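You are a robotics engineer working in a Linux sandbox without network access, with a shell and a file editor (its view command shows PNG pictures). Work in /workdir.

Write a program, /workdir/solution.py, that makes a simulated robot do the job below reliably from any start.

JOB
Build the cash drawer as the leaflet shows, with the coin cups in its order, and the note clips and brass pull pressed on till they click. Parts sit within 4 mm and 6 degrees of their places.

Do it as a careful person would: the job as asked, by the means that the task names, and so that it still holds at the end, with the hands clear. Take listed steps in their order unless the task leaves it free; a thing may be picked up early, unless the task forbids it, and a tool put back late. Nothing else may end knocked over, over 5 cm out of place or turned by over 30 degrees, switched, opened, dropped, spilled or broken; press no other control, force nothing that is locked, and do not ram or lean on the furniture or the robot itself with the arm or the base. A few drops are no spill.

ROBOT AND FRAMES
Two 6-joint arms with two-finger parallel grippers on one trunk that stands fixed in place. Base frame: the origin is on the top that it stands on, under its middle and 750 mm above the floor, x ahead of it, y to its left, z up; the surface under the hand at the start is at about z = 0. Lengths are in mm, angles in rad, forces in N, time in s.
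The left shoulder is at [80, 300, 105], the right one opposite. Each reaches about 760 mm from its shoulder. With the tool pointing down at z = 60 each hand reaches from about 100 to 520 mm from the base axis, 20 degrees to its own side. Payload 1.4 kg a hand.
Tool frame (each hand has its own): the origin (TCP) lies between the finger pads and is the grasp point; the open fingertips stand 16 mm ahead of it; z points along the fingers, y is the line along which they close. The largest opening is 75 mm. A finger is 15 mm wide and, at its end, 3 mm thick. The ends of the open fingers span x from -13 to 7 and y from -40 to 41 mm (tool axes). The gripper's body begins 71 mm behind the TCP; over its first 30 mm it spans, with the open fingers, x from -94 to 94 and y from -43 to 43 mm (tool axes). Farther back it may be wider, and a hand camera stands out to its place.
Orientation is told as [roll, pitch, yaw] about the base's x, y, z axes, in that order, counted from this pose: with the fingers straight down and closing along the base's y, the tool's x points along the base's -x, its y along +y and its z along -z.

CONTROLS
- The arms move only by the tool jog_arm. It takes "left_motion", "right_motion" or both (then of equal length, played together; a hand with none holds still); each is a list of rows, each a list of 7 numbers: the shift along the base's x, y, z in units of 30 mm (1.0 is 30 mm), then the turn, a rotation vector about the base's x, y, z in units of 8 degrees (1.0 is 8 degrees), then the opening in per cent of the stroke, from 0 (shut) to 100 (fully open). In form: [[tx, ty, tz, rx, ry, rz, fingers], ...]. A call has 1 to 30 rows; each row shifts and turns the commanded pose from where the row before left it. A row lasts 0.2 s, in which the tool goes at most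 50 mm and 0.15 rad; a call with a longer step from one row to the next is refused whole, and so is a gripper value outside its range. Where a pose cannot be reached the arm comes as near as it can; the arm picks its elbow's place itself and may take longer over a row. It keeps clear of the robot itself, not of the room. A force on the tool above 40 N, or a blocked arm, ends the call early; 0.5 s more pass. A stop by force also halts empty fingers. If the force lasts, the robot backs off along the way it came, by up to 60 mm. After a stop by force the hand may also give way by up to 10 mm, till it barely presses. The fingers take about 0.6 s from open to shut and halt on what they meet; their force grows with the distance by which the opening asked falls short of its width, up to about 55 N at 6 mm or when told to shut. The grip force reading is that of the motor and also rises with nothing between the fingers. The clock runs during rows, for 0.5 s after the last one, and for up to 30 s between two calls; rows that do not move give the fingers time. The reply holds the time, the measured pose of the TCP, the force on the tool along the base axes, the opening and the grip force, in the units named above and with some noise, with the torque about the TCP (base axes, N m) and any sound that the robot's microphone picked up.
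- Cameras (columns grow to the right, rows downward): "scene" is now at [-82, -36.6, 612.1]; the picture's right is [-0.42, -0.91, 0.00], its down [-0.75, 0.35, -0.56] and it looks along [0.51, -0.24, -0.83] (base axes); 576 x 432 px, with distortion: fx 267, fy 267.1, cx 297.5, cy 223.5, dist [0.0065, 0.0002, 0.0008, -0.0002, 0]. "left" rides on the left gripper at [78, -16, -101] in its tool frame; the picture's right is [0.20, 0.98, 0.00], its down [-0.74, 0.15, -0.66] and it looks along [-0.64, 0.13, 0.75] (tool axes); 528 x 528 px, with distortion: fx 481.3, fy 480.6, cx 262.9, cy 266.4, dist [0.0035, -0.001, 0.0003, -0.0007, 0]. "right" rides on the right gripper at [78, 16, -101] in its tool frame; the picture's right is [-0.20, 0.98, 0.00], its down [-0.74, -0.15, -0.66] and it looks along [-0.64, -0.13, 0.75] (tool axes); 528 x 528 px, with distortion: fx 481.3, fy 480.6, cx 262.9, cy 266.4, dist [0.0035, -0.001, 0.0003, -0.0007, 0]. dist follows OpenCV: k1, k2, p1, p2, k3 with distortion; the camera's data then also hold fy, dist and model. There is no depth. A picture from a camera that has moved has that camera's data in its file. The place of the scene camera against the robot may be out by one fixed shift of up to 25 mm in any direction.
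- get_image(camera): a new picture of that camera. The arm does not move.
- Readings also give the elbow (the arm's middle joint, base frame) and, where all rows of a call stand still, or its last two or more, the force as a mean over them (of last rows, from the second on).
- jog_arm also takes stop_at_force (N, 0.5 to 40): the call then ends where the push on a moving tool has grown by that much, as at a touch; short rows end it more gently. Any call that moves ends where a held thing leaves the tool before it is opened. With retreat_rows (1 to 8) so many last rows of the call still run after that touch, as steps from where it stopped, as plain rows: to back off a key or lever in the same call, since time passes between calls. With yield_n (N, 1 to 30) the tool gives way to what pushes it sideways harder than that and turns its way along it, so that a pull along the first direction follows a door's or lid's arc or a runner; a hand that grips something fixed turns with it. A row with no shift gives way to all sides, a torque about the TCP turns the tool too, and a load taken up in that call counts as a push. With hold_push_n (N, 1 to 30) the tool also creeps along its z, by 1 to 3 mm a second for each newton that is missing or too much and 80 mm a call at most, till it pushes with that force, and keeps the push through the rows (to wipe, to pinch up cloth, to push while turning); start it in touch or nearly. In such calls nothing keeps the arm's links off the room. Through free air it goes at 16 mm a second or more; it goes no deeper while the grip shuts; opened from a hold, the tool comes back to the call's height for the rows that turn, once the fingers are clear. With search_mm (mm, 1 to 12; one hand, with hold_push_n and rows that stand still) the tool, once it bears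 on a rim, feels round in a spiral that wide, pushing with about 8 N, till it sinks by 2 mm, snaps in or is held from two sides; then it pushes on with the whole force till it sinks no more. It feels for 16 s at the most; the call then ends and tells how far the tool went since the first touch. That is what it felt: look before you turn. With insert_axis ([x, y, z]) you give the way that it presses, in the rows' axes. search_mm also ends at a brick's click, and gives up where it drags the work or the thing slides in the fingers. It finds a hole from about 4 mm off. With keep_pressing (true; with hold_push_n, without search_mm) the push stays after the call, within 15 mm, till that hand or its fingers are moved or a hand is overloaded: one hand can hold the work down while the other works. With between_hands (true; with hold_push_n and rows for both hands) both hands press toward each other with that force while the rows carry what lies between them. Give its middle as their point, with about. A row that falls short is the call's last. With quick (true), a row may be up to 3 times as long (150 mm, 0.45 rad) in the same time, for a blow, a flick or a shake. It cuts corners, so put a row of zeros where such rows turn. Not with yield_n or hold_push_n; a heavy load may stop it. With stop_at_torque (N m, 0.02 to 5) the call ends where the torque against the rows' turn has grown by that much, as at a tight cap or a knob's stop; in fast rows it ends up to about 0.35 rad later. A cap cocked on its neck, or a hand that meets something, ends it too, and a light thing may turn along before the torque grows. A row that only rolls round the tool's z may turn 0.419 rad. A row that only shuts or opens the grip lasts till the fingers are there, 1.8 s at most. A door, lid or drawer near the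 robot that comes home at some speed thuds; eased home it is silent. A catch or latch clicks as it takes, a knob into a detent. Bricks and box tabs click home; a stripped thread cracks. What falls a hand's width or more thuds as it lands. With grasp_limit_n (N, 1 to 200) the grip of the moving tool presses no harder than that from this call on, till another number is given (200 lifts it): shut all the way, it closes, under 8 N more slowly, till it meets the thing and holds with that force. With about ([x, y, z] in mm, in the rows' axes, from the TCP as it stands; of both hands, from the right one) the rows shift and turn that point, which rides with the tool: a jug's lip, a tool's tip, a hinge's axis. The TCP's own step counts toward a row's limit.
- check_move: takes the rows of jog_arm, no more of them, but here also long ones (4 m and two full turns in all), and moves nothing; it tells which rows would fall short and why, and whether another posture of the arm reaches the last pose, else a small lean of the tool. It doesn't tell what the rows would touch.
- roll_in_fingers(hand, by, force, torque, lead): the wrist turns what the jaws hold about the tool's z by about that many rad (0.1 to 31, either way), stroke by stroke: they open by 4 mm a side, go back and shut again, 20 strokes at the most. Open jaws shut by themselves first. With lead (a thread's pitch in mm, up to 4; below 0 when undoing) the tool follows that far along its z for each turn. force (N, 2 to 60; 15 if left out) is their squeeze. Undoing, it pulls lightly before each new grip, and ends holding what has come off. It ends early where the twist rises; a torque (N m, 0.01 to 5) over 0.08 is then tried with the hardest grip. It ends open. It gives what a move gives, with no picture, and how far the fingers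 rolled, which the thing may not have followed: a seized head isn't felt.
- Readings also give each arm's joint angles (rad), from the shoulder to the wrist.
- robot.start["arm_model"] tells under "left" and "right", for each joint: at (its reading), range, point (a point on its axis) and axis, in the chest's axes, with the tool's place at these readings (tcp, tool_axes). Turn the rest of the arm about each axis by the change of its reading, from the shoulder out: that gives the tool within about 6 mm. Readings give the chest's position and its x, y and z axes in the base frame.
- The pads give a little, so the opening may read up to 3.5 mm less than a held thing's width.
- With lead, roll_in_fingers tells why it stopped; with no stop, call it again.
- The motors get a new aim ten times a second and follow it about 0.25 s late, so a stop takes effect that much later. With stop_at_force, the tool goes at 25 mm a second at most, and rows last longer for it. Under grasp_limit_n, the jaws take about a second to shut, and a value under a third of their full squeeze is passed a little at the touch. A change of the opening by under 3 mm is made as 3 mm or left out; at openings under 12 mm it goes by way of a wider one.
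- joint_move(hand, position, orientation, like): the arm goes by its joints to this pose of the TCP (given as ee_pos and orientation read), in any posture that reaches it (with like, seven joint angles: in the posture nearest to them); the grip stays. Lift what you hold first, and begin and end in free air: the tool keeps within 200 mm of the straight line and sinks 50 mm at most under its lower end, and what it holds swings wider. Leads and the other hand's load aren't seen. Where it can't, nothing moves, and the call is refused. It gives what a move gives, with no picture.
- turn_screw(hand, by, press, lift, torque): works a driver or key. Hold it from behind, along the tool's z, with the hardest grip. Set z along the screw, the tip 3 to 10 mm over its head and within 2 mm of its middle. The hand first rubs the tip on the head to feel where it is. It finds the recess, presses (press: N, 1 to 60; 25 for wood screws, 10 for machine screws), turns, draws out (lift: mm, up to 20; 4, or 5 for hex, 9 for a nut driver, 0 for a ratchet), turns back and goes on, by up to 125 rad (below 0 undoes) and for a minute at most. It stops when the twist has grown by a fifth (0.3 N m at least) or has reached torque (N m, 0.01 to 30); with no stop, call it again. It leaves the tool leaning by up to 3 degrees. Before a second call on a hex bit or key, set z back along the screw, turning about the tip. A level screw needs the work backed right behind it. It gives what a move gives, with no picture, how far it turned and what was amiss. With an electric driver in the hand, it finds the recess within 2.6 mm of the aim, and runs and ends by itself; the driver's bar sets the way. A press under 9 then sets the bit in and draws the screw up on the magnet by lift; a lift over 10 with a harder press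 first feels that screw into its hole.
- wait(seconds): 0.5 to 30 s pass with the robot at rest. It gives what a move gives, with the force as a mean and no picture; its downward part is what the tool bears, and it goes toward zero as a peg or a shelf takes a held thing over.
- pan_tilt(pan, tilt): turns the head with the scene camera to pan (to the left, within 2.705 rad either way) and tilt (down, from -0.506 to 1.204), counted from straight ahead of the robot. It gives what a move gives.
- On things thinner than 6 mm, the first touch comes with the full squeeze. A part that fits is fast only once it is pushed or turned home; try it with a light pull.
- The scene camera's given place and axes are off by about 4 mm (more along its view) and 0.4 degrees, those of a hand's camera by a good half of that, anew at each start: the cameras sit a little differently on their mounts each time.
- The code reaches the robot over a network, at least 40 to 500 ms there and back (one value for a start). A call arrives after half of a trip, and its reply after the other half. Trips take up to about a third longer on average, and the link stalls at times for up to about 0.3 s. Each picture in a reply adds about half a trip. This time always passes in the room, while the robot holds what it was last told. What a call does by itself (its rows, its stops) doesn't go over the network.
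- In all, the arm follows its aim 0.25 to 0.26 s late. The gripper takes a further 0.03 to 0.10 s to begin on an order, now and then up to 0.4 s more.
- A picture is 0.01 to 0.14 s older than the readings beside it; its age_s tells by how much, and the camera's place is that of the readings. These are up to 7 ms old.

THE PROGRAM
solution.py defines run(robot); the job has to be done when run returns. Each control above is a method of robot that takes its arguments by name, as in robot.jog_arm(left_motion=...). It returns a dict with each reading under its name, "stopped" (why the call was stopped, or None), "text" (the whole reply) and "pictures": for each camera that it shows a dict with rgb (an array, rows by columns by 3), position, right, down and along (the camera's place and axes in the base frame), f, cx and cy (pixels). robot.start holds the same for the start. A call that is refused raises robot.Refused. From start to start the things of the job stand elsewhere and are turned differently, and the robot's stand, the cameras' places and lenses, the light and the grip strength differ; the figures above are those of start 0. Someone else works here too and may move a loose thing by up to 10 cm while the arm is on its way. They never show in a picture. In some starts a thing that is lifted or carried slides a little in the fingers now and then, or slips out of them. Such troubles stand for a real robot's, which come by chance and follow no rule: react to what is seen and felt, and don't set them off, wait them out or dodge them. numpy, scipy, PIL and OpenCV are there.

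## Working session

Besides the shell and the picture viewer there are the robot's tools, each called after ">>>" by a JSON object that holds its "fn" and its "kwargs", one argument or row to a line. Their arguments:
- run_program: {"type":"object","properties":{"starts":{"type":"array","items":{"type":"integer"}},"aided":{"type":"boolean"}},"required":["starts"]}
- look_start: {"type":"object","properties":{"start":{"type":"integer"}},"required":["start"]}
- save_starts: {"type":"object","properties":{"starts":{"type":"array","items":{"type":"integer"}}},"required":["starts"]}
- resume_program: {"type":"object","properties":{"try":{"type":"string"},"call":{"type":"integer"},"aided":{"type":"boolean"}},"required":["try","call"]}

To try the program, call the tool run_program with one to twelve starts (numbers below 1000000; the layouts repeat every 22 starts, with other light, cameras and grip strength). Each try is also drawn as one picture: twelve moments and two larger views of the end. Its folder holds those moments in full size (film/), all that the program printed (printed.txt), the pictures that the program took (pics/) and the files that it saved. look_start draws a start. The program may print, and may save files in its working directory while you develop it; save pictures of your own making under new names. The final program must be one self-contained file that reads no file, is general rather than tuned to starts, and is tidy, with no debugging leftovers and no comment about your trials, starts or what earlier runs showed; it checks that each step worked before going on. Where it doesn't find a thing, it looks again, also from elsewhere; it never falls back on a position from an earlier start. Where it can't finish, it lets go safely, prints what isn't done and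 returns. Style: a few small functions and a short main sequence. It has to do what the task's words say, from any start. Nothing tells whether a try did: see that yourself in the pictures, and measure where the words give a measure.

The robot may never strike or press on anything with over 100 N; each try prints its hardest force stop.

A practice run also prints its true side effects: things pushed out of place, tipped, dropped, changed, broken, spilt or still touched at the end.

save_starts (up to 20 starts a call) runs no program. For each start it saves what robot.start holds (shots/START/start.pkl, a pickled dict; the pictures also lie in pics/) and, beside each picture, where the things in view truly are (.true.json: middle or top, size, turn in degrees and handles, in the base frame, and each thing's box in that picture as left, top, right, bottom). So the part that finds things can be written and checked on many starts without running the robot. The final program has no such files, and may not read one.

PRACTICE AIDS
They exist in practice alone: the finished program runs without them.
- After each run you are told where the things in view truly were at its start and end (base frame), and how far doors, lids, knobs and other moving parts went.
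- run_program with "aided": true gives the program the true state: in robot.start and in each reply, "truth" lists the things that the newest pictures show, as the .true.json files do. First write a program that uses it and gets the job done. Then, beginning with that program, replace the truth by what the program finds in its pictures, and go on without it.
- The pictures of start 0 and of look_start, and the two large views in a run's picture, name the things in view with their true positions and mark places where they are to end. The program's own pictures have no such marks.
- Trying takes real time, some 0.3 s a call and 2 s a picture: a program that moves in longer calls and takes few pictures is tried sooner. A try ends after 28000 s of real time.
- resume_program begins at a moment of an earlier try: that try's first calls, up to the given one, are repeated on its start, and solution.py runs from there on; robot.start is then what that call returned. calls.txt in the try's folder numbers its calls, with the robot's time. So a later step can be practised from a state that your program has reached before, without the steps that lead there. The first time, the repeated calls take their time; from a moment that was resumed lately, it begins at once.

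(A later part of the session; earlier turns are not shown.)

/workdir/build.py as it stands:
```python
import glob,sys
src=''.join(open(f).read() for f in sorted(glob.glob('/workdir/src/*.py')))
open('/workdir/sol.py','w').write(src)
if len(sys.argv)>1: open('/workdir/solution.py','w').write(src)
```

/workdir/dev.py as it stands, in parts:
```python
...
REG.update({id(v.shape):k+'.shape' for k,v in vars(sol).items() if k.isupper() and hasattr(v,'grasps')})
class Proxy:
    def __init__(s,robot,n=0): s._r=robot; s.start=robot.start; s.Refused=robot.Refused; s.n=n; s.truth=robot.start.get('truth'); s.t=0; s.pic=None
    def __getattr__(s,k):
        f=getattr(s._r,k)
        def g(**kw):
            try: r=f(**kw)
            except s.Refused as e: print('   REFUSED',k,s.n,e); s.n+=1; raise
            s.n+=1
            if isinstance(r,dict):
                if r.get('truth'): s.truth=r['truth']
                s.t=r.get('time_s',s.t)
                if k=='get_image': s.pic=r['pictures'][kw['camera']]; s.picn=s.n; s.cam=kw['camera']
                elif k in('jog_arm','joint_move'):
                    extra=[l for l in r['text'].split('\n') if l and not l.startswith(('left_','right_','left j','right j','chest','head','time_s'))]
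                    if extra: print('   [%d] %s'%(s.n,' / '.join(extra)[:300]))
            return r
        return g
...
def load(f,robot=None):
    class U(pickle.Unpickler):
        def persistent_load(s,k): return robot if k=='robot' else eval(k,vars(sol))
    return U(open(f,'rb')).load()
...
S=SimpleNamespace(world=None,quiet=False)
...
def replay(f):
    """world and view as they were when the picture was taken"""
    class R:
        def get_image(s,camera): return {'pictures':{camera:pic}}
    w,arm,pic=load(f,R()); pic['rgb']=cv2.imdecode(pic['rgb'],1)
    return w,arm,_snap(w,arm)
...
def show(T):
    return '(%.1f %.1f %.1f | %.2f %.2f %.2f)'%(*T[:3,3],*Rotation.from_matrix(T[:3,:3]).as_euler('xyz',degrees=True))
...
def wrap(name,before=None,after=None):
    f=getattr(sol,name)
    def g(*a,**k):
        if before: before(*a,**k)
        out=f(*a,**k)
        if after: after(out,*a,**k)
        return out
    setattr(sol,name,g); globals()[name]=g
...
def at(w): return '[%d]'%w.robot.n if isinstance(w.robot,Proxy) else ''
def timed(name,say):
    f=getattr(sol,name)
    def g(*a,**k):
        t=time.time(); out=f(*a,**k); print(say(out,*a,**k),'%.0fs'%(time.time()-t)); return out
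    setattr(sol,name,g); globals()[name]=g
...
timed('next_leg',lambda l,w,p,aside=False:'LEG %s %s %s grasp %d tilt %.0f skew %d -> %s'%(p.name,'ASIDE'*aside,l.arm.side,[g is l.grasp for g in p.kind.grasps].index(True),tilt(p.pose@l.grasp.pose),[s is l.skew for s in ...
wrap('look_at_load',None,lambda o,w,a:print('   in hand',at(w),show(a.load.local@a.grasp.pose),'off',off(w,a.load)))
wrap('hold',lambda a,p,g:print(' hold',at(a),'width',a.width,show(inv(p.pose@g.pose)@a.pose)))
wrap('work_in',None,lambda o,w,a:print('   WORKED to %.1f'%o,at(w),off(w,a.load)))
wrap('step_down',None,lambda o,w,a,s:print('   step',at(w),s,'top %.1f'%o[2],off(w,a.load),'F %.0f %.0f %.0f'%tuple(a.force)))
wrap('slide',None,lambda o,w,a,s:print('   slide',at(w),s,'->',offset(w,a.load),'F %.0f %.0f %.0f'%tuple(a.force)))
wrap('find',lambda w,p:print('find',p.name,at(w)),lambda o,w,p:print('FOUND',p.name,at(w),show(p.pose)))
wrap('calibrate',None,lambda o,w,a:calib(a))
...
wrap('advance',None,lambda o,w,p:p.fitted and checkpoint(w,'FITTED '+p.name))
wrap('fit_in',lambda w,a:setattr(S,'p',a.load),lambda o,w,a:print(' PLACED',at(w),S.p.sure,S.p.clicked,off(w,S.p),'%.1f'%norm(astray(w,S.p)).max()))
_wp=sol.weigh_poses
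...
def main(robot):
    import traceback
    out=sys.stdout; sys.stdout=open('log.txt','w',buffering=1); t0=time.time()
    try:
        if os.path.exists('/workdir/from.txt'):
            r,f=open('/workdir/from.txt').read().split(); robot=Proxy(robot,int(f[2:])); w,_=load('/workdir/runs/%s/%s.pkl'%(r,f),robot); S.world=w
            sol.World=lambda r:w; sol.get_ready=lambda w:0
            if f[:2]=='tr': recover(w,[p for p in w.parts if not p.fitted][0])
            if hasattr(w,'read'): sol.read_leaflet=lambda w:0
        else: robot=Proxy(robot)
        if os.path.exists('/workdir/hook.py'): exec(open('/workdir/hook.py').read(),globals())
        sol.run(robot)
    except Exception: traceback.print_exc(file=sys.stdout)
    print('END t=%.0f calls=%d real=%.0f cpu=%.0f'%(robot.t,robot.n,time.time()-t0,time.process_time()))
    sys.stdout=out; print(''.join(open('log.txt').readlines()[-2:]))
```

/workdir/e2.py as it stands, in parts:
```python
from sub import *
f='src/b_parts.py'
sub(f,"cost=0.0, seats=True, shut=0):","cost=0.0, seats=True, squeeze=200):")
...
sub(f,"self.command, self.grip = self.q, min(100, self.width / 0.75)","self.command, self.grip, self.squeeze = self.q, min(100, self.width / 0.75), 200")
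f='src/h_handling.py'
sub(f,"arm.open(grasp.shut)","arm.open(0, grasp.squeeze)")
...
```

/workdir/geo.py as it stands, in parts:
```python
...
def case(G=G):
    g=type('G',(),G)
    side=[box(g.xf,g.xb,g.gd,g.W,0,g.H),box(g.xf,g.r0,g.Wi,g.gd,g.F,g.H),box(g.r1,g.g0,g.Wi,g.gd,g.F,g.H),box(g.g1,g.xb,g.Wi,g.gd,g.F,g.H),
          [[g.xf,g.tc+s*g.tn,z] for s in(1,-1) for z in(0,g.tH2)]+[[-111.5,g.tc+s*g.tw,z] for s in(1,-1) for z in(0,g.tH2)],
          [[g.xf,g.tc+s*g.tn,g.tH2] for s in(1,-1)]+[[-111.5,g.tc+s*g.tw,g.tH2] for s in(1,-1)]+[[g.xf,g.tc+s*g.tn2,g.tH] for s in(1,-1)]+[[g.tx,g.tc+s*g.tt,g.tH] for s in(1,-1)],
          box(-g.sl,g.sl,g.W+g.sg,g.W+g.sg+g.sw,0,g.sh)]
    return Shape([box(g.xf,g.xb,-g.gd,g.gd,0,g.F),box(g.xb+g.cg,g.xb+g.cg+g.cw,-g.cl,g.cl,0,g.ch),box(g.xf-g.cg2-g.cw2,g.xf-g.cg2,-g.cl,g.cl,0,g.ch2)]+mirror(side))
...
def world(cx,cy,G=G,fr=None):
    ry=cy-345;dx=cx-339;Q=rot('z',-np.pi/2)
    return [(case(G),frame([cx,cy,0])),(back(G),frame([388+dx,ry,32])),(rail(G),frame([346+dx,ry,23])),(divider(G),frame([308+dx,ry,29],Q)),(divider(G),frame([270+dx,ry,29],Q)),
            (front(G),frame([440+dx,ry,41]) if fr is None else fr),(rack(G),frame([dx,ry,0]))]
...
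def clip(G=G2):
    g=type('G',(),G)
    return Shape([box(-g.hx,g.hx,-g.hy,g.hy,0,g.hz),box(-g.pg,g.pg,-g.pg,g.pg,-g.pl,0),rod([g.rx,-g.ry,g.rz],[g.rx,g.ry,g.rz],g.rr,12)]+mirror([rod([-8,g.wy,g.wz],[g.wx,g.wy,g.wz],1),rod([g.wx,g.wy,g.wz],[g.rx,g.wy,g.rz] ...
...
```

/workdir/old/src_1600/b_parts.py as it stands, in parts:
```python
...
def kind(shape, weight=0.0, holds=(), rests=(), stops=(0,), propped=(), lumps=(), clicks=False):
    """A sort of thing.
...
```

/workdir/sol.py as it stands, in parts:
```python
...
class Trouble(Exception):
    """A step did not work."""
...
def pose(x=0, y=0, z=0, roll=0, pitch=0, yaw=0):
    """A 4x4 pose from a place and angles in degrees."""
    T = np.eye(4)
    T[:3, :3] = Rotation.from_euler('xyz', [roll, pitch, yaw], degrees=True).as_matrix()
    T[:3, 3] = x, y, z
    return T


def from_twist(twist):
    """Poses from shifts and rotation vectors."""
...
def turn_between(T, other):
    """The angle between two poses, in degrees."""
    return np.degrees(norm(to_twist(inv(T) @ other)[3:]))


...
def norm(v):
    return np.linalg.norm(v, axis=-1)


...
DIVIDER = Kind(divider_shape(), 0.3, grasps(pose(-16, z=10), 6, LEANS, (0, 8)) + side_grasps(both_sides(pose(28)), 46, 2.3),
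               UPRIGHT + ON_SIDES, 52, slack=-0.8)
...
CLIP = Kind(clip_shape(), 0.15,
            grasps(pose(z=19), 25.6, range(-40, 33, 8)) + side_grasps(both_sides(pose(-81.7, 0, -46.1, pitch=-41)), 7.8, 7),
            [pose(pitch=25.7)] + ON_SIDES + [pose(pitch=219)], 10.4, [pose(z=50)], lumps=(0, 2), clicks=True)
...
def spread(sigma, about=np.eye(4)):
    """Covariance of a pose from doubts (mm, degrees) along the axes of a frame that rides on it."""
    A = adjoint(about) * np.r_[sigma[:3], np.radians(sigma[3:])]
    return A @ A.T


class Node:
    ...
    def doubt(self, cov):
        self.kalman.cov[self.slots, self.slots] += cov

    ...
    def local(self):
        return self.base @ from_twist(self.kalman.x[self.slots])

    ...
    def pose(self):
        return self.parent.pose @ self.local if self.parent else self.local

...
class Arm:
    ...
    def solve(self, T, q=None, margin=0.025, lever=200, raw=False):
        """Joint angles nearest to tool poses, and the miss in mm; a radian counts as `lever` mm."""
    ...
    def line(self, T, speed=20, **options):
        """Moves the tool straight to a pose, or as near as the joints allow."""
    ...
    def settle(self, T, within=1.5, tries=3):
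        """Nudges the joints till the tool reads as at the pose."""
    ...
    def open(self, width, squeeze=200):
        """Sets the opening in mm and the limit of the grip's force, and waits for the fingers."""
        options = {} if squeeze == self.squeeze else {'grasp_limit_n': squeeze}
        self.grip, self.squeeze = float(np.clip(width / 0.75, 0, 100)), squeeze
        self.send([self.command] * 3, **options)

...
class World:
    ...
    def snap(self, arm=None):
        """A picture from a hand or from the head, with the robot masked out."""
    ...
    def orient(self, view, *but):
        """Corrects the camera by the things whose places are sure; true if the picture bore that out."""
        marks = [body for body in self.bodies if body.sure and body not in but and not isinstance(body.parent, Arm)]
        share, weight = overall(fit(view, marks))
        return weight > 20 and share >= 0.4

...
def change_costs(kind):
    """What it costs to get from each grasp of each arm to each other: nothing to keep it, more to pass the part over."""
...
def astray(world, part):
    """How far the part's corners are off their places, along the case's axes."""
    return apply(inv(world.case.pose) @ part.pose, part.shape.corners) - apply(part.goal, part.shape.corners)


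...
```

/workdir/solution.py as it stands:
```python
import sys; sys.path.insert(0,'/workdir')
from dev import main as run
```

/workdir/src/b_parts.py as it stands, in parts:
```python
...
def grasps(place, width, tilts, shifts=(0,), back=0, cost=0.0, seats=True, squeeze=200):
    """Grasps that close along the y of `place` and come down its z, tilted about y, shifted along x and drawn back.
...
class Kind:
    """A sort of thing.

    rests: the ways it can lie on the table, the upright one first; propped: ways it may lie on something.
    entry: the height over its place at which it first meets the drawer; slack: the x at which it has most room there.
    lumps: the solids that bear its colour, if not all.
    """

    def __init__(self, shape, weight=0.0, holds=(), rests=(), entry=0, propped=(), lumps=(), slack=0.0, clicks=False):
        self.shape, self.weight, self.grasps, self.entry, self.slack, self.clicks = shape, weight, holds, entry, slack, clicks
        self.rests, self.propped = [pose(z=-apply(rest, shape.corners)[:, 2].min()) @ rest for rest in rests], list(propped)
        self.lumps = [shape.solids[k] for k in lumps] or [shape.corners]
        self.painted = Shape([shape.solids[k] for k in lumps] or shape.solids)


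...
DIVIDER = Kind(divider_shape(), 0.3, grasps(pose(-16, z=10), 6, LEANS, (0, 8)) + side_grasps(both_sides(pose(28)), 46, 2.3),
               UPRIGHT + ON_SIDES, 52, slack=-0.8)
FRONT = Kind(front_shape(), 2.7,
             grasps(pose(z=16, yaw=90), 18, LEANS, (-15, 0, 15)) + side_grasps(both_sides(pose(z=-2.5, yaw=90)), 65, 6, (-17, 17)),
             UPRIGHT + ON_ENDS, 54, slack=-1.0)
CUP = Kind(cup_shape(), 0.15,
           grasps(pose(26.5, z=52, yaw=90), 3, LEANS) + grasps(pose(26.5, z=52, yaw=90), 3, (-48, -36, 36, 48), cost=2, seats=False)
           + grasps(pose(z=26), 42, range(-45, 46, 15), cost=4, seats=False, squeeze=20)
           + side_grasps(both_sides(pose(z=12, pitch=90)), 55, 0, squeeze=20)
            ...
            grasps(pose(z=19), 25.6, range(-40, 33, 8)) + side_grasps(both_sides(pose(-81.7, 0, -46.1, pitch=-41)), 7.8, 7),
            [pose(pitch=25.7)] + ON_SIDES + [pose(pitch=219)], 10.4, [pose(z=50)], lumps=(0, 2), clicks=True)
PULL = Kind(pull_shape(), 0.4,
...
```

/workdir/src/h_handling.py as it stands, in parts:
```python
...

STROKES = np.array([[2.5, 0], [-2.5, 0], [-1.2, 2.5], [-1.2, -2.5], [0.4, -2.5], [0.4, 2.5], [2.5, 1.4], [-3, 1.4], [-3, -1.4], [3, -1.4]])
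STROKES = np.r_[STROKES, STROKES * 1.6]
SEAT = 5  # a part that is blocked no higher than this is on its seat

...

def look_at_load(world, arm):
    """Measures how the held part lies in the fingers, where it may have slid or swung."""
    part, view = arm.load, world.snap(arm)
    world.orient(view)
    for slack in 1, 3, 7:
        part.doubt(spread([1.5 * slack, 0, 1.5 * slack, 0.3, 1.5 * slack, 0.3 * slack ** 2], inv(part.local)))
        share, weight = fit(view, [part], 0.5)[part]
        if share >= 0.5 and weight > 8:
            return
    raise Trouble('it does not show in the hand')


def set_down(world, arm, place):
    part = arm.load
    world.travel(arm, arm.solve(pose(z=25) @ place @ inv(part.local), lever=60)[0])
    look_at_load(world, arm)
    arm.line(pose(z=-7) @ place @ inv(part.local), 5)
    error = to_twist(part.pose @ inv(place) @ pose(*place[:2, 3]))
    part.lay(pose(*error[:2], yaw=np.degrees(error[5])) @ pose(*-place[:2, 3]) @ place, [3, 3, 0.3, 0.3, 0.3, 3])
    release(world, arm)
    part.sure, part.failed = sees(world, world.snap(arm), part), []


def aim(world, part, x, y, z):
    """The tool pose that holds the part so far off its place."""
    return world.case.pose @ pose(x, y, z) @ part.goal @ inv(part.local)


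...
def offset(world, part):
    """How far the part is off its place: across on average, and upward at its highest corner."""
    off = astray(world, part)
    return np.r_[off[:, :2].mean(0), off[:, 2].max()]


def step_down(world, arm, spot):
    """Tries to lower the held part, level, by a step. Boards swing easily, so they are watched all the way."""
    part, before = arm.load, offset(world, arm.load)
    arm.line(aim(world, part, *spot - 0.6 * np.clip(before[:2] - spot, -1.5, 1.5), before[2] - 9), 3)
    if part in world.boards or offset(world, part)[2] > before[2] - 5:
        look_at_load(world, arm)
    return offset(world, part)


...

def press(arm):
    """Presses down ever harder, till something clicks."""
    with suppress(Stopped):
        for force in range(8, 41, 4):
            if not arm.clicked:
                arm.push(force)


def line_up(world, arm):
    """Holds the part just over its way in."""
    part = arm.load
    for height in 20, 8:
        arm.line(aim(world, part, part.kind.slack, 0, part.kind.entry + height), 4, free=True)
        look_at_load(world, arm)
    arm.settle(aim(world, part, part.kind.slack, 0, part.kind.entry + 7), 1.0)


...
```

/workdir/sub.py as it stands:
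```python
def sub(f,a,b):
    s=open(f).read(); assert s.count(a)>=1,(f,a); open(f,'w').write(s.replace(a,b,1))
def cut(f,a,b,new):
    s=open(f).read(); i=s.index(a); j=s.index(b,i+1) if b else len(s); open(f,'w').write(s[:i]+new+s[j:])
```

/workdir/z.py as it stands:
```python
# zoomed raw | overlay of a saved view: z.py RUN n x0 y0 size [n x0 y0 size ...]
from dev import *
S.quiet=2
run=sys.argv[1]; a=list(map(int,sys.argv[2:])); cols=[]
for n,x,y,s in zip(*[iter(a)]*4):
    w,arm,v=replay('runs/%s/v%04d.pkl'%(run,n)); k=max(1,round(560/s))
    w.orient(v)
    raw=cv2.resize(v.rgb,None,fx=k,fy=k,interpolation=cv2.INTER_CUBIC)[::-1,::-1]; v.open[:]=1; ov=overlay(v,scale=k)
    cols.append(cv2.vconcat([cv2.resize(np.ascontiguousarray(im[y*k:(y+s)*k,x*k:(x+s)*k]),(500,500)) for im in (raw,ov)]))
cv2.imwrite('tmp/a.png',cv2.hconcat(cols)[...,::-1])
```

```bash
cd /workdir; python build.py; ls runs/035_start33/v02[0-4]*; python z.py 035_start33 222 0 0 528 238 0 0 528 243 0 0 528
```

```text
runs/035_start33/v0201.pkl
runs/035_start33/v0205.pkl
runs/035_start33/v0207.pkl
runs/035_start33/v0209.pkl
runs/035_start33/v0216.pkl
runs/035_start33/v0219.pkl
runs/035_start33/v0221.pkl
runs/035_start33/v0224.pkl
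runs/035_start33/v0226.pkl
runs/035_start33/v0228.pkl
runs/035_start33/v0230.pkl
runs/035_start33/v0232.pkl
runs/035_start33/v0234.pkl
runs/035_start33/v0236.pkl
runs/035_start33/v0238.pkl
runs/035_start33/v0243.pkl
runs/035_start33/v0247.pkl
runs/035_start33/v0249.pklTraceback (most recent call last):
  File "/workdir/z.py", line 6, in <module>
    w,arm,v=replay('runs/%s/v%04d.pkl'%(run,n)); k=max(1,round(560/s))
            ~~~~~~^^^^^^^^^^^^^^^^^^^^^^^^^^^^^
  File "/workdir/dev.py", line 70, in replay
    w,arm,pic=load(f,R()); pic['rgb']=cv2.imdecode(pic['rgb'],1)
              ~~~~^^^^^^^
  File "/workdir/dev.py", line 38, in load
    return U(open(f,'rb')).load()
             ~~~~^^^^^^^^
FileNotFoundError: [Errno 2] No such file or directory: 'runs/035_start33/v0222.pkl'
```

```bash
cd /workdir; python z.py 035_start33 221 0 0 528 238 0 0 528 243 0 0 528
```

```text
(no output)
```

View /workdir/tmp/a.png

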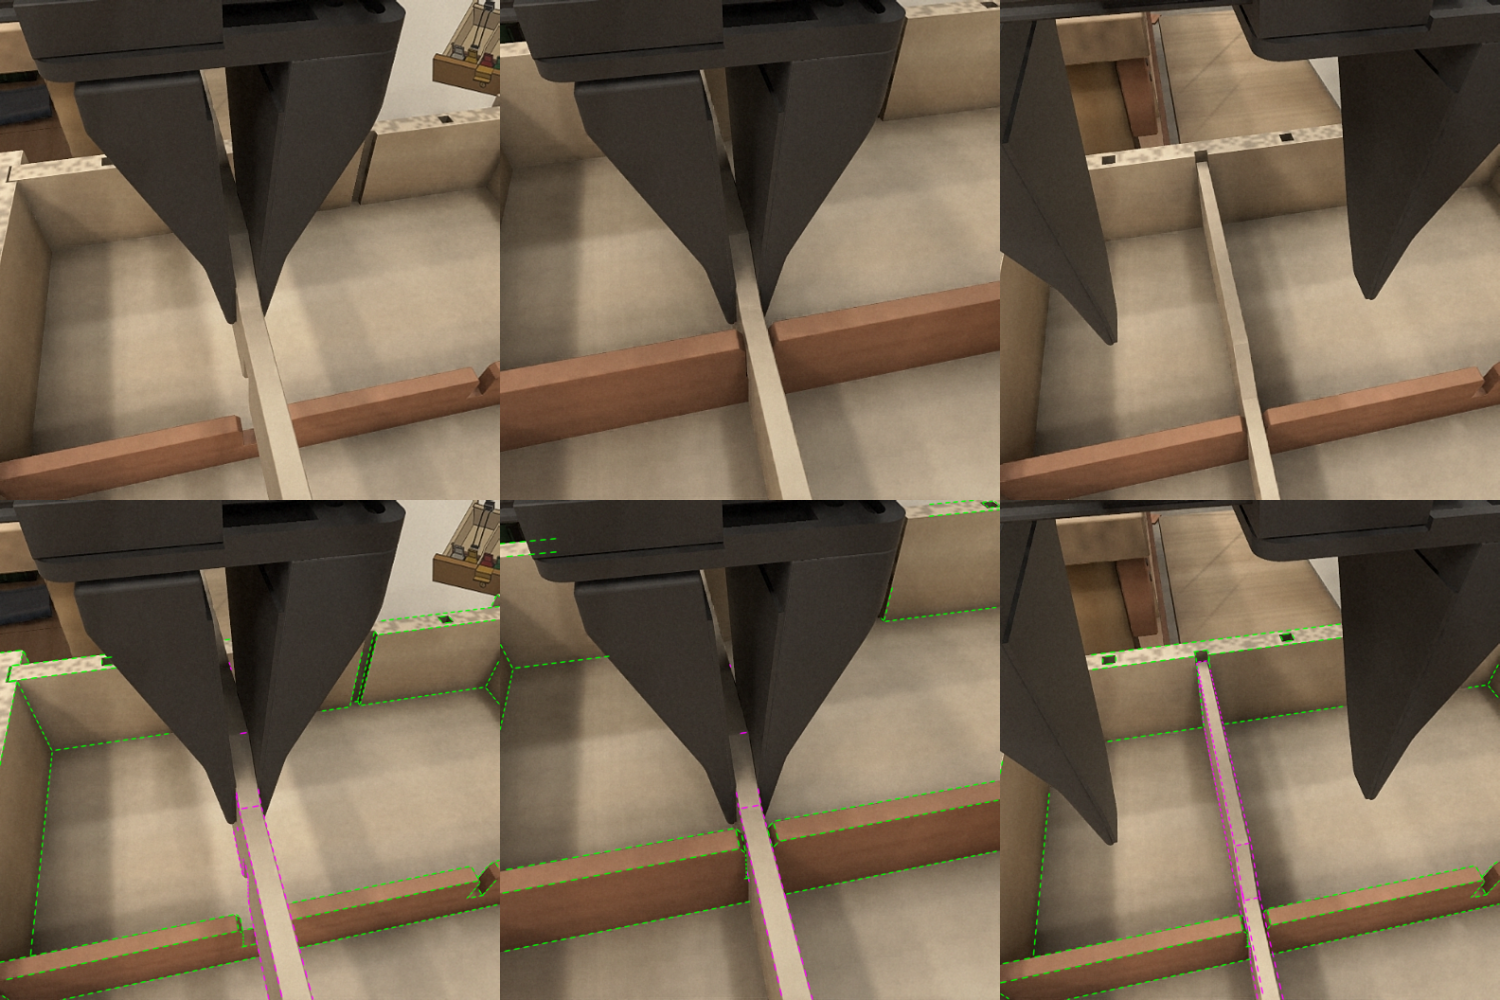

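```bash
cd /workdir; ls shots/3/pics; python - <<'E'
import json
t=json.load(open('/workdir/shots/3/pics/000_scene.true.json'))
for x in (t if isinstance(t,list) else t.get('things',t)): print(x)
E
grep -l "truth" runs/*/printed.txt | head; ls runs/035_start25 | head -5; ls runs/035_start25 | grep -v "^[ov]0\|^ck\|^tr"; cat runs/035_start25/printed.txt | head -40
```

```text
000_left.json
000_left.png
000_left.true.json
000_right.json
000_right.png
000_right.true.json
000_scene.json
000_scene.png
000_scene.true.json
{'name': 'notched cross rail', 'centre': [346.0, -360.0, 23.0], 'size': [278.0, 6.0, 34.0], 'yaw': -90.0, 'tilt': 0, 'foot_top_z': [6.0, 40.0], 'box': [371, 165, 484, 186]}
{'name': 'drawer divider', 'centre': [270.0, -360.0, 29.0], 'size': [193.0, 6.0, 46.0], 'yaw': -90.0, 'tilt': 0, 'foot_top_z': [6.0, 52.0], 'box': [397, 190, 475, 210]}
{'name': 'drawer divider', 'centre': [308.0, -360.0, 29.0], 'size': [193.0, 6.0, 46.0], 'yaw': -90.0, 'tilt': 0, 'foot_top_z': [6.0, 52.0], 'box': [392, 176, 481, 197]}
{'name': 'grooved back board', 'centre': [388.0, -360.0, 32.0], 'size': [278.0, 12.0, 52.0], 'yaw': -90.0, 'tilt': 0, 'foot_top_z': [6.0, 58.0], 'box': [367, 145, 487, 173]}
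{'name': 'oak drawer front', 'centre': [440.0, -360.0, 41.0], 'size': [316.0, 18.0, 70.0], 'yaw': -90.0, 'tilt': 0, 'foot_top_z': [6.0, 76.0], 'box': [355, 123, 484, 158]}
{'name': 'coin cup', 'centre': [323.0, 330.0, 27.0], 'size': [42.0, 56.0, 54.0], 'yaw': -13.0, 'tilt': 0, 'foot_top_z': [0.0, 54.0], 'box': [112, 196, 151, 223]}
{'name': 'coin cup', 'centre': [138.0, 175.0, 27.0], 'size': [42.0, 56.0, 54.0], 'yaw': 38.0, 'tilt': 0, 'foot_top_z': [0.0, 54.0], 'box': [178, 265, 217, 301]}
{'name': 'coin cup', 'centre': [110.0, -30.0, 27.0], 'size': [42.0, 56.0, 54.0], 'yaw': -17.0, 'tilt': 0, 'foot_top_z': [0.0, 54.0], 'box': [288, 270, 320, 300]}
{'name': 'coin cup', 'centre': [201.0, 259.0, 27.0], 'size': [42.0, 56.0, 54.0], 'yaw': -103.0, 'tilt': 0, 'foot_top_z': [0.0, 54.0], 'box': [144, 238, 175, 273]}
{'name': 'coin cup', 'centre': [455.0, 172.0, 27.0], 'size': [42.0, 56.0, 54.0], 'yaw': 77.0, 'tilt': 0, 'foot_top_z': [0.0, 54.0], 'box': [195, 148, 219, 174]}
{'name': 'coin cup', 'centre': [295.0, 215.0, 27.0], 'size': [42.0, 56.0, 54.0], 'yaw': -43.0, 'tilt': 0, 'foot_top_z': [0.0, 54.0], 'box': [166, 198, 201, 232]}
{'name': 'note clip', 'centre': [426.0, 350.0, 34.0], 'size': [26.0, 92.0, 68.0], 'yaw': -90.0, 'tilt': 0, 'foot_top_z': [0.0, 68.0], 'box': [120, 147, 139, 195]}
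{'name': 'note clip', 'centre': [426.0, 300.0, 34.0], 'size': [26.0, 92.0, 68.0], 'yaw': -90.0, 'tilt': 0, 'foot_top_z': [0.0, 68.0], 'box': [141, 146, 160, 194]}
{'name': 'note clip', 'centre': [426.0, 250.0, 34.0], 'size': [26.0, 92.0, 68.0], 'yaw': -90.0, 'tilt': 0, 'foot_top_z': [0.0, 68.0], 'box': [163, 143, 181, 191]}
{'name': 'brass edge pull', 'centre': [180.0, 91.0, 9.0], 'size': [50.0, 36.0, 18.0], 'yaw': 29.0, 'tilt': 0, 'foot_top_z': [0.0, 19.0], 'box': [228, 248, 256, 276]}
{'name': 'yellow plug', 'centre': [331.0, 400.0, 7.0], 'size': [14.0, 13.0, 46.0], 'yaw': -90.0, 'tilt': 90, 'foot_top_z': [0.0, 13.0], 'box': [100, 205, 111, 223]}
runs/003_start3/printed.txt
runs/020_start0/printed.txt
calls.txt
ck0103.pkl
ck0272.pkl
film
film.png
calls.txt
film
film.png
log.txt
pics
printed.txt
solution.py
Not fitted: cross rail, divider, divider, oak front, red cup, green cup, blue cup, yellow cup, black cup, white cup, note clip, note clip, note clip, brass pull
END t=1760 calls=753 real=1776 cpu=188
```

```bash
cd /workdir; cp -r src old/src_035; python - <<'E'
from sub import *
H='src/h_handling.py'
cut(H,"STROKES = np.array(","SEAT = 5","""PECKS = np.array([[np.cos(a), np.sin(a)] for a in np.arange(6) * np.pi / 3])
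PECKS = np.r_[PECKS * 2.1, PECKS[:, ::-1] * 3.7, [[0, 6], [0, -6], [4.5, 0], [-4.5, 0]]]
""")
cut(H,"def look_at_load","def set_down",'''def look_at_load(world, arm):
    """Measures how the held part lies in the fingers. That it has slid or swung is believed only if that clearly fits better."""
    part, view, kalman = arm.load, world.snap(arm), world.kalman
    world.orient(view)
    x, cov, best = kalman.x, kalman.cov, None
    for slide, twist in (0.3, 0.1), (4, 0.1), (10, 6):
        kalman.x, kalman.cov = x, cov.copy()
        part.doubt(spread([slide, 0, slide, twist, slide, twist], inv(part.local)))
        share, weight = fit(view, [part])[part]
        if best is None or share > best.share + 0.025 and weight > 8:
            best = SimpleNamespace(share=share, weight=weight, state=(kalman.x, kalman.cov))
        if best.weight < 8 or slide > 1 and best.share > 0.7:
            break
    kalman.x, kalman.cov = best.state
    if best.share < 0.5 and best.weight > 8:
        raise Trouble('it does not show in the hand')


''')
cut(H,"def step_down","def press(arm)",'''def step_down(world, arm, spot, depth=9):
    """Tries to lower the held part, level, by a step. Boards swing easily, so they are watched all the way."""
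    part, before = arm.load, offset(world, arm.load)
    arm.line(aim(world, part, *spot - 0.6 * np.clip(before[:2] - spot, -1.5, 1.5), before[2] - depth), 3)
    if part in world.boards or offset(world, part)[2] > before[2] - depth + 4:
        look_at_load(world, arm)
    return offset(world, part)


def peck(world, arm, spot, height):
    """Lifts the held part off what blocks it at a height, and lowers it again at another spot."""
    over = aim(world, arm.load, *spot, height + 2.5)
    arm.line(over, 3)
    arm.settle(over, 0.7)
    return step_down(world, arm, spot, offset(world, arm.load)[2] - height + 7)


def downhill(world, part):
    """A step towards the lower side of a part that is held up at the other."""
    return np.clip((inv(world.case.pose) @ part.pose)[:2, 2] * np.ptp(part.shape.corners, axis=0)[:2] / 2, -3, 3)


def has_swung(arm):
    return turn_between(inv(arm.grasp.pose), arm.load.local) > 16


def work_in(world, arm):
    """Lowers the held part, and feels about for the way on wherever it is blocked. Returns the height reached."""
    part, shift = arm.load, np.zeros(2)
    height = offset(world, part)[2]
    while True:
        way = np.array([part.kind.slack[int(height < part.kind.entry - 8)], 0])
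        off = step_down(world, arm, way + shift)
        if off[2] > height - 3:
            height, pecks = off[2], list(PECKS[np.argsort(norm(PECKS - downhill(world, part)))])
            off = step_down(world, arm, off[:2], 11) if height > SEAT else off
            while off[2] > height - 3:
                if off[2] < SEAT or not pecks or has_swung(arm):
                    return off[2]
                off = peck(world, arm, way + shift + pecks.pop(0), height)
            shift = off[:2] - way
        height = off[2]


''')
sub(H,"part.kind.slack, 0, part.kind.entry + height","part.kind.slack[0], 0, part.kind.entry + height")
sub(H,"part.kind.slack, 0, part.kind.entry + 7","part.kind.slack[0], 0, part.kind.entry + 7")
B='src/b_parts.py'
sub(B,"slack: the x at which it has most room there.","slack: the x at which it has most room there, and farther in.")
sub(B,"slack=0.0, clicks","slack=(0, 0), clicks")
sub(B,"slack=-0.8","slack=(0.5, 2.5)")
sub(B,"slack=-1.0","slack=(-0.8, -0.6)")
sub(B,"lumps=(0, 2), clicks=True","lumps=(0, 2), slack=(1.2, 1.2), clicks=True")
sub(B,"grasps(pose(z=26), 42,","grasps(pose(z=26), 43,")
E
grep -n -B3 -A3 "fingers shut to 44" runs/035_start4/log.txt | cut -c1-200; grep -h -A12 "^LEG.*cup" runs/03*/log.txt | grep "^ hold" | awk '{print int($4)}' | sort -n | uniq -c
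```

```text
974-  fit 880 cam 3.8mm 0.82deg 0.1s green c 0.62/92
975-  fit 882 cam 0.0mm 0.00deg 0.0s 
976-  fit 882 cam 2.7mm 0.34deg 0.3s green c 0.60/111
977:green cup: the fingers shut to 44.1 mm
978-RECOVER [889] [('left', 75.0, False), ('right', 44.1, False)]
979-locate green cup [893]
980-  fit 895 cam 0.0mm 0.00deg 0.2s 
      3 2
     55 3
      2 43
```

```bash
cd /workdir; grep -h -n "^LEG.*PASS\|meeting\|^PASS\|cannot meet" runs/03[0-5]*/log.txt | cut -c1-140 | awk '/meeting/ && /None/{n++; next} {if(n) print "   (" n " None)"; n=0; print}' | head -70
```

```text
1596:LEG note clip  left grasp 27 tilt 15 skew 0 -> PASS home tilt 8 3s
1623:LEG note clip  left grasp 25 tilt 0 skew 0 -> PASS home tilt 8 0s
1635:LEG note clip  left grasp 25 tilt 0 skew 0 -> PASS home tilt 8 0s
1658:LEG note clip  left grasp 27 tilt 15 skew 0 -> PASS home tilt 8 2s
1814:LEG note clip ASIDE right grasp 25 tilt 0 skew 0 -> PASS (230.0 35.0 10.0 | 0.00 25.70 160.14) 4s
1824:PASS [1606]
   (4 None)
1829:  meeting grasp 11 [0.48 0.22 1.85 1.05 0.65 1.77] 0s
   (1 None)
13:  meeting grasp 9 [ 0.41 -0.01  1.64  0.75  1.01  1.15] 0s
   (1 None)
16:  meeting grasp 9 [ 0.69 -0.01  1.45  0.94  1.3  -1.72] 0s
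   (1 None)
19:  meeting grasp 17 [0.18 0.29 1.77 1.06 0.81 1.65] 0s
21:  meeting grasp 13 [ 0.18 -0.04  1.99  1.01  0.85  1.92] 0s
23:  meeting grasp 17 [ 0.52  0.21  1.54  0.67  0.97 -1.43] 0s
25:  meeting grasp 7 [ 0.85 -0.34  2.02  0.74  0.88  0.33] 0s
27:  meeting grasp 4 [ 1.6  -0.27  1.87  1.01  1.81 -1.84] 0s
29:  meeting grasp 10 [0.19 0.23 2.07 1.   0.52 1.83] 0s
   (1 None)
32:  meeting grasp 2 [ 0.75 -0.02  1.53  1.06  0.95 -1.27] 0s
34:  meeting grasp 10 [ 0.52  0.24  1.39  0.69  0.75 -0.68] 0s
36:  meeting grasp 4 [0.48 0.16 1.65 1.09 1.07 1.43] 0s
38:  meeting grasp 47 [ 0.38 -0.15  1.59  0.79  0.84 -0.85] 0s
40:  meeting grasp 65 [ 0.27 -0.11  1.57  0.95  0.6  -1.19] 0s
42:  meeting grasp 6 [ 0.67 -0.34  2.28 -0.14  1.18  0.84] 0s
   (1 None)
45:  meeting grasp 15 [0.58 0.01 1.63 1.   0.84 0.72] 0s
   (1 None)
48:  meeting grasp 6 [ 0.47 -0.06  1.65  0.81  1.14  0.85] 0s
50:  meeting grasp 34 [0.55 0.13 1.31 1.03 1.13 0.21] 0s
52:  meeting grasp 7 [ 0.78 -0.38  1.97  0.47  1.39  0.57] 0s
   (1 None)
55:  meeting grasp 11 [ 1.21 -0.43  2.51 -0.01  1.47 -1.89] 0s
   (2 None)
59:  meeting grasp 7 [0.53 0.12 1.32 1.   1.09 0.29] 0s
1132:LEG note clip  left grasp 24 tilt 0 skew 0 -> PASS home tilt 0 0s
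1141:PASS [1090]
   (6 None)
1148:note clip: the hands cannot meet
1160:LEG note clip  left grasp 25 tilt 0 skew 0 -> PASS home tilt 8 0s
1169:PASS [1122]
1170:  meeting grasp 8 [0.64 0.51 1.33 0.84 0.61 0.75] 0s
1181:PASSED [1141] [0.53 0.5  1.17 1.14 0.58 0.56] [ 1.31 -0.41  2.12  0.91  1.98 -1.45]
982:LEG note clip  left grasp 22 tilt 15 skew 0 -> PASS home tilt 0 0s
1113:LEG note clip  left grasp 27 tilt 15 skew 0 -> PASS home tilt 0 2s
1122:PASS [1049]
1123:  meeting grasp 10 [0.26 0.35 1.55 1.05 1.01 0.78] 0s
1132:PASSED [1064] [0.17 0.35 1.35 1.31 1.01 0.68] [ 1.02 -0.03  1.94  0.4   1.37 -1.74]
1149:LEG note clip  left grasp 25 tilt 0 skew 0 -> PASS home tilt 8 0s
1165:PASS [1046]
1166:  meeting grasp 8 [0.24 0.01 1.91 0.77 0.59 0.75] 0s
1187:PASSED [1061] [0.08 0.02 1.73 1.16 0.55 0.47] [ 1.28 -0.14  1.89  0.77  1.7  -1.8 ]
660:LEG note clip  left grasp 25 tilt 0 skew 0 -> PASS home tilt 0 0s
669:PASS [621]
670:  meeting grasp 10 [0.43 0.35 1.37 1.05 0.76 0.81] 0s
679:PASSED [637] [0.32 0.35 1.2  1.31 0.73 0.67] [ 1.21 -0.4   2.09  0.64  1.79 -1.85]
872:LEG note clip  left grasp 22 tilt 15 skew 0 -> PASS home tilt 8 0s
881:PASS [818]
   (6 None)
888:note clip: the hands cannot meet
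913:LEG note clip  left grasp 22 tilt 15 skew 0 -> PASS home tilt 8 0s
958:LEG note clip  left grasp 20 tilt 30 skew 0 -> PASS home tilt 8 3s
967:PASS [885]
   (6 None)
974:note clip: the hands cannot meet
1016:LEG note clip  left grasp 22 tilt 15 skew 0 -> PASS home tilt 8 0s
1097:LEG note clip  left grasp 25 tilt 0 skew 0 -> PASS home tilt 8 0s
1106:PASS [1035]
1107:  meeting grasp 8 [0.25 0.14 1.8  0.94 0.66 0.72] 0s
```

```bash
cd /workdir; python build.py; ls runs/035_start36/v081* runs/035_start23/v108* runs/035_start23/v109*; cat > x18.py <<'E'
from dev import *
S.quiet=2
w,arm,v=replay('runs/035_start36/v0818.pkl')
p=arm.load; print(arm.side,show(p.local))
seat=[g for g in CLIP.grasps if g.seats]
ch=change_costs(CLIP); n=len(CLIP.grasps)
for k in range(20,n):
    g=CLIP.grasps[k]; ok=[j for j in range(n) if ch[k,n+j]<np.inf]
    print(k,'takers',ok)
def trial(giver,given,grasp,count=4000,lean=.25,lo=[220,-90,170],hi=[440,90,280]):
    taker=giver.other
    down = Rotation.align_vectors([[0, 0, -1]], [given[:3, 2] + grasp.pose[:3, 2] + 0.01])[0].as_rotvec()
    places = w.random.uniform(lo+[0, 0, -np.pi], hi+[0, 0, np.pi], (count, 6))
    leans = w.random.normal(size=(count, 6)) * [0, 0, 0, lean, lean, 0]
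    poses = from_twist(places) @ from_twist(leans) @ from_twist(np.r_[0, 0, 0, down]) @ pose(*-grasp.pose[:3, 3])
    ok=[]
    for a, tool in (giver, given), (taker, grasp.pose):
        q, miss = a.solve(np.array([poses @ tool, poses @ tool @ pose(z=-60)]), margin=0.12); ok.append(miss.max(0)<2)
    both=ok[0]&ok[1]
    return ok[0].sum(),ok[1].sum(),both.sum(), (places[both].mean(0)[:3],np.degrees(norm(leans[both])).mean()) if both.any() else ''
for k in 22,25,24:
  for j in [j for j in range(n) if ch[k,n+j]<np.inf][::2]:
    a=np.degrees(np.arccos(CLIP.grasps[k].pose[:3,2]@CLIP.grasps[j].pose[:3,2]))
    print(k,j,'%.0f'%a,trial(arm,CLIP.grasps[k].pose,CLIP.grasps[j]),trial(arm,CLIP.grasps[k].pose,CLIP.grasps[j],lean=.5,lo=[220,-250,130],hi=[520,250,380]))
E
python x18.py
```

```text
runs/035_start23/v1081.pkl
runs/035_start23/v1083.pkl
runs/035_start23/v1085.pkl
runs/035_start23/v1090.pkl
runs/035_start23/v1094.pkl
runs/035_start36/v0810.pkl
runs/035_start36/v0818.pklTraceback (most recent call last):
  File "/workdir/x18.py", line 1, in <module>
    from dev import *
  File "/workdir/dev.py", line 131, in <module>
    wrap('slide',None,lambda o,w,a,s:print('   slide',at(w),s,'->',offset(w,a.load),'F %.0f %.0f %.0f'%tuple(a.force)))
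    ~~~~^^^^^^^^^^^^^^^^^^^^^^^^^^^^^^^^^^^^^^^^^^^^^^^^^^^^^^^^^^^^^^^^^^^^^^^^^^^^^^^^^^^^^^^^^^^^^^^^^^^^^^^^^^^^^^^
  File "/workdir/dev.py", line 111, in wrap
    f=getattr(sol,name)
AttributeError: module 'sol' has no attribute 'slide'
```

```bash
cd /workdir; python - <<'E'
from sub import *
D='dev.py'
cut(D,"wrap('step_down'","wrap('find'","""wrap('step_down',None,lambda o,w,a,s,d=9:print('   step',at(w),s,'top %.1f'%o[2],off(w,a.load),'F %.0f %.0f %.0f'%tuple(a.force),err(w,a.load)))
wrap('peck',lambda w,a,s,h:print('   peck',at(w),s))
wrap('come_over',None,lambda o,w,a,p,t:print('   over',at(w),err(w,p)))
""")
sub(D,"def timed(","""KEY={'back board':'back','cross rail':'rail','oak front':'front','brass pull':'pull','note clip':'clip','divider':'divider'}
def err(w,p):
    '''truth minus estimate, from the newest picture'''
    r=w.robot
    if not getattr(r,'truth',None) or getattr(r,'truthn',0)!=r.n: return ''
    ts=[t for t in r.truth if KEY.get(p.name,'cup') in t['name']]
    if not ts: return 'T none'
    t=min(ts,key=lambda t:norm(t['centre']-p.middle)); yaw=np.degrees(np.arctan2(p.pose[1,0],p.pose[0,0]))-(0 if p.kind is DIVIDER else 90)
    return 'T(%.1f %.1f %.1f|%.0f t%d) C(%.1f %.1f)'%(*(t['centre']-p.middle),(t['yaw']-yaw+90)%180-90,t['tilt'],w.case.pose[0,3]-339,(w.case.pose[1,3]+40)%50-25)
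def timed(""")
sub(D,"if r.get('truth'): s.truth=r['truth']","if r.get('truth'): s.truth=r['truth']; s.truthn=s.n if k=='get_image' else 0")
sub(D,"show(a.load.local@a.grasp.pose),'off',off(w,a.load))","show(a.load.local@a.grasp.pose),'off',off(w,a.load),err(w,a.load))")
sub(D,"        def g(**kw):\n","        def g(**kw):\n            if time.time()-T0>CAP: raise TimeUp()\n")
sub(D,"class Proxy:","T0,CAP=time.time(),5400\nclass TimeUp(BaseException): pass\nclass Proxy:")
sub(D,"    except Exception: traceback.print_exc(file=sys.stdout)\n    print('END","    except TimeUp: print('TIME UP')\n    except Exception: traceback.print_exc(file=sys.stdout)\n    print('END")
sub(D,"'%.1f'%norm(astray(w,S.p)).max()))","'%.1f'%norm(astray(w,S.p)).max(),err(w,S.p)))")
E
python x18.py
```

```text
left (-87.6 -18.8 34.6 | 80.02 -11.27 -138.01)
20 takers [0, 1, 2, 3, 4, 5, 6, 7, 8, 9, 10, 11, 12, 13, 14, 15, 16, 17, 18, 19]
21 takers [0, 1, 2, 3, 4, 5, 6, 7, 8, 9, 10, 11, 12, 13, 14, 15, 16, 17, 18, 19]
22 takers [0, 1, 2, 3, 4, 5, 6, 7, 8, 9, 10, 11, 12, 13, 14, 15, 16, 17, 18, 19]
23 takers [0, 1, 2, 3, 4, 5, 6, 7, 8, 9, 10, 11, 12, 13, 14, 15, 16, 17, 18, 19]
24 takers [0, 1, 2, 3, 4, 5, 6, 7, 8, 9, 10, 11, 12, 13, 14, 15, 16, 17, 18, 19]
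25 takers [0, 1, 2, 3, 4, 5, 6, 7, 8, 9, 10, 11, 12, 13, 14, 15, 16, 17, 18, 19]
26 takers []
27 takers [0, 1, 2, 3, 4, 5, 6, 7, 8, 9, 10, 11, 12, 13, 14, 15, 16, 17, 18, 19]
28 takers []
29 takers [1, 3, 5]
30 takers [0, 1, 2, 3, 4, 5, 6, 7, 8, 9, 10, 11, 12, 13, 14, 15, 16, 17, 18, 19]
31 takers [0, 1, 2, 3, 4, 5, 6, 7, 8, 9, 10, 11, 12, 13, 14, 15, 16, 17, 18, 19]
32 takers [0, 1, 2, 3, 4, 5, 6, 7, 8, 9, 10, 11, 12, 13, 14, 15, 16, 17, 18, 19]
33 takers [0, 1, 2, 3, 4, 5, 6, 7, 8, 9, 10, 11, 12, 13, 14, 15, 16, 17, 18, 19]
34 takers [0, 1, 2, 3, 4, 5, 6, 7, 8, 9, 10, 11, 12, 13, 14, 15, 16, 17, 18, 19]
35 takers [0, 1, 2, 3, 4, 5, 6, 7, 8, 9, 10, 11, 12, 13, 14, 15, 16, 17, 18, 19]
36 takers []
37 takers [0, 1, 2, 3, 4, 5, 6, 7, 8, 9, 10, 11, 12, 13, 14, 15, 16, 17, 18, 19]
38 takers []
39 takers [1, 3, 5]
22 0 90 (np.int64(439), np.int64(526), np.int64(0), '') (np.int64(345), np.int64(337), np.int64(0), '')
22 2 92 (np.int64(507), np.int64(530), np.int64(0), '') (np.int64(394), np.int64(349), np.int64(0), '')
22 4 94 (np.int64(587), np.int64(538), np.int64(0), '') (np.int64(414), np.int64(341), np.int64(0), '')
22 6 96 (np.int64(657), np.int64(573), np.int64(0), '') (np.int64(468), np.int64(360), np.int64(0), '')
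22 8 98 (np.int64(730), np.int64(567), np.int64(0), '') (np.int64(494), np.int64(367), np.int64(0), '')
22 10 100 (np.int64(746), np.int64(592), np.int64(0), '') (np.int64(533), np.int64(382), np.int64(0), '')
22 12 101 (np.int64(805), np.int64(622), np.int64(0), '') (np.int64(526), np.int64(400), np.int64(0), '')
22 14 103 (np.int64(807), np.int64(650), np.int64(0), '') (np.int64(582), np.int64(401), np.int64(0), '')
22 16 104 (np.int64(852), np.int64(652), np.int64(0), '') (np.int64(580), np.int64(425), np.int64(0), '')
22 18 104 (np.int64(876), np.int64(710), np.int64(2), (array([230.46, -15.19, 182.28]), np.float64(9.892421219789021))) (np.int64(618), np.int64(444), np.int64(0), '')
25 0 90 (np.int64(621), np.int64(602), np.int64(2), (array([242.18,  14.88, 196.45]), np.float64(23.597624169552752))) (np.int64(383), np.int64(415), np.int64(0), '')
25 2 90 (np.int64(591), np.int64(612), np.int64(5), (array([242.87,   0.92, 198.16]), np.float64(35.752216737209885))) (np.int64(351), np.int64(396), np.int64(4), (array([295.66, -27.33, 222.05]), np.float64(47.27500168797819)))
25 4 90 (np.int64(571), np.int64(624), np.int64(2), (array([227.46,  15.66, 187.9 ]), np.float64(24.3103409858533))) (np.int64(327), np.int64(425), np.int64(2), (array([246.35, -32.05, 170.67]), np.float64(36.670583936205304)))
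25 6 90 (np.int64(549), np.int64(640), np.int64(8), (array([243.72,  11.3 , 202.21]), np.float64(22.04000603137248))) (np.int64(317), np.int64(423), np.int64(2), (array([292.82, -64.83, 157.37]), np.float64(36.4784987578667)))
25 8 90 (np.int64(482), np.int64(629), np.int64(12), (array([243.81,  -5.11, 193.34]), np.float64(22.645398775241404))) (np.int64(277), np.int64(414), np.int64(3), (array([248.33,  41.71, 145.61]), np.float64(35.36198768185819)))
25 10 90 (np.int64(397), np.int64(591), np.int64(5), (array([251.38, -54.67, 206.34]), np.float64(21.24284610098806))) (np.int64(274), np.int64(395), np.int64(1), (array([245.68, -71.55, 183.35]), np.float64(27.627470722948924)))
25 12 90 (np.int64(391), np.int64(653), np.int64(8), (array([233.53,  -5.09, 202.73]), np.float64(14.783816921391951))) (np.int64(235), np.int64(442), np.int64(1), (array([261.95,  -0.74, 184.57]), np.float64(56.56411165304286)))
25 14 90 (np.int64(294), np.int64(668), np.int64(11), (array([250.31, -28.09, 196.53]), np.float64(16.963753629879893))) (np.int64(203), np.int64(408), np.int64(4), (array([254.09, -91.72, 195.96]), np.float64(20.744664643870802)))
25 16 90 (np.int64(272), np.int64(616), np.int64(7), (array([240.33, -25.57, 199.62]), np.float64(12.739556541127886))) (np.int64(197), np.int64(446), np.int64(9), (array([252.69, -13.05, 155.23]), np.float64(28.956581603455934)))
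25 18 90 (np.int64(216), np.int64(611), np.int64(12), (array([259.45, -18.74, 202.39]), np.float64(19.632040297522824))) (np.int64(186), np.int64(414), np.int64(3), (array([265.08, -31.32, 168.74]), np.float64(26.94142238735925)))
24 0 90 (np.int64(571), np.int64(618), np.int64(0), '') (np.int64(410), np.int64(400), np.int64(0), '')
24 2 90 (np.int64(628), np.int64(630), np.int64(0), '') (np.int64(432), np.int64(400), np.int64(0), '')
24 4 90 (np.int64(695), np.int64(614), np.int64(0), '') (np.int64(500), np.int64(425), np.int64(0), '')
24 6 90 (np.int64(733), np.int64(627), np.int64(0), '') (np.int64(529), np.int64(429), np.int64(0), '')
24 8 90 (np.int64(846), np.int64(630), np.int64(0), '') (np.int64(567), np.int64(366), np.int64(0), '')
24 10 90 (np.int64(832), np.int64(629), np.int64(0), '') (np.int64(587), np.int64(384), np.int64(0), '')
24 12 90 (np.int64(869), np.int64(626), np.int64(0), '') (np.int64(595), np.int64(465), np.int64(0), '')
24 14 90 (np.int64(889), np.int64(657), np.int64(1), (array([226.63, -88.22, 183.83]), np.float64(6.974479452873469))) (np.int64(602), np.int64(431), np.int64(1), (array([224.18, -91.38, 202.58]), np.float64(12.027952722043006)))
24 16 90 (np.int64(933), np.int64(661), np.int64(3), (array([233.06, -14.79, 214.77]), np.float64(17.88719939566035))) (np.int64(626), np.int64(405), np.int64(1), (array([243.72, -54.66, 161.  ]), np.float64(37.58247705378503)))
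24 18 90 (np.int64(902), np.int64(642), np.int64(10), (array([240.19, -36.76, 208.6 ]), np.float64(15.554983003096606))) (np.int64(630), np.int64(415), np.int64(2), (array([242.34, -25.51, 189.24]), np.float64(27.279842790471832)))
```

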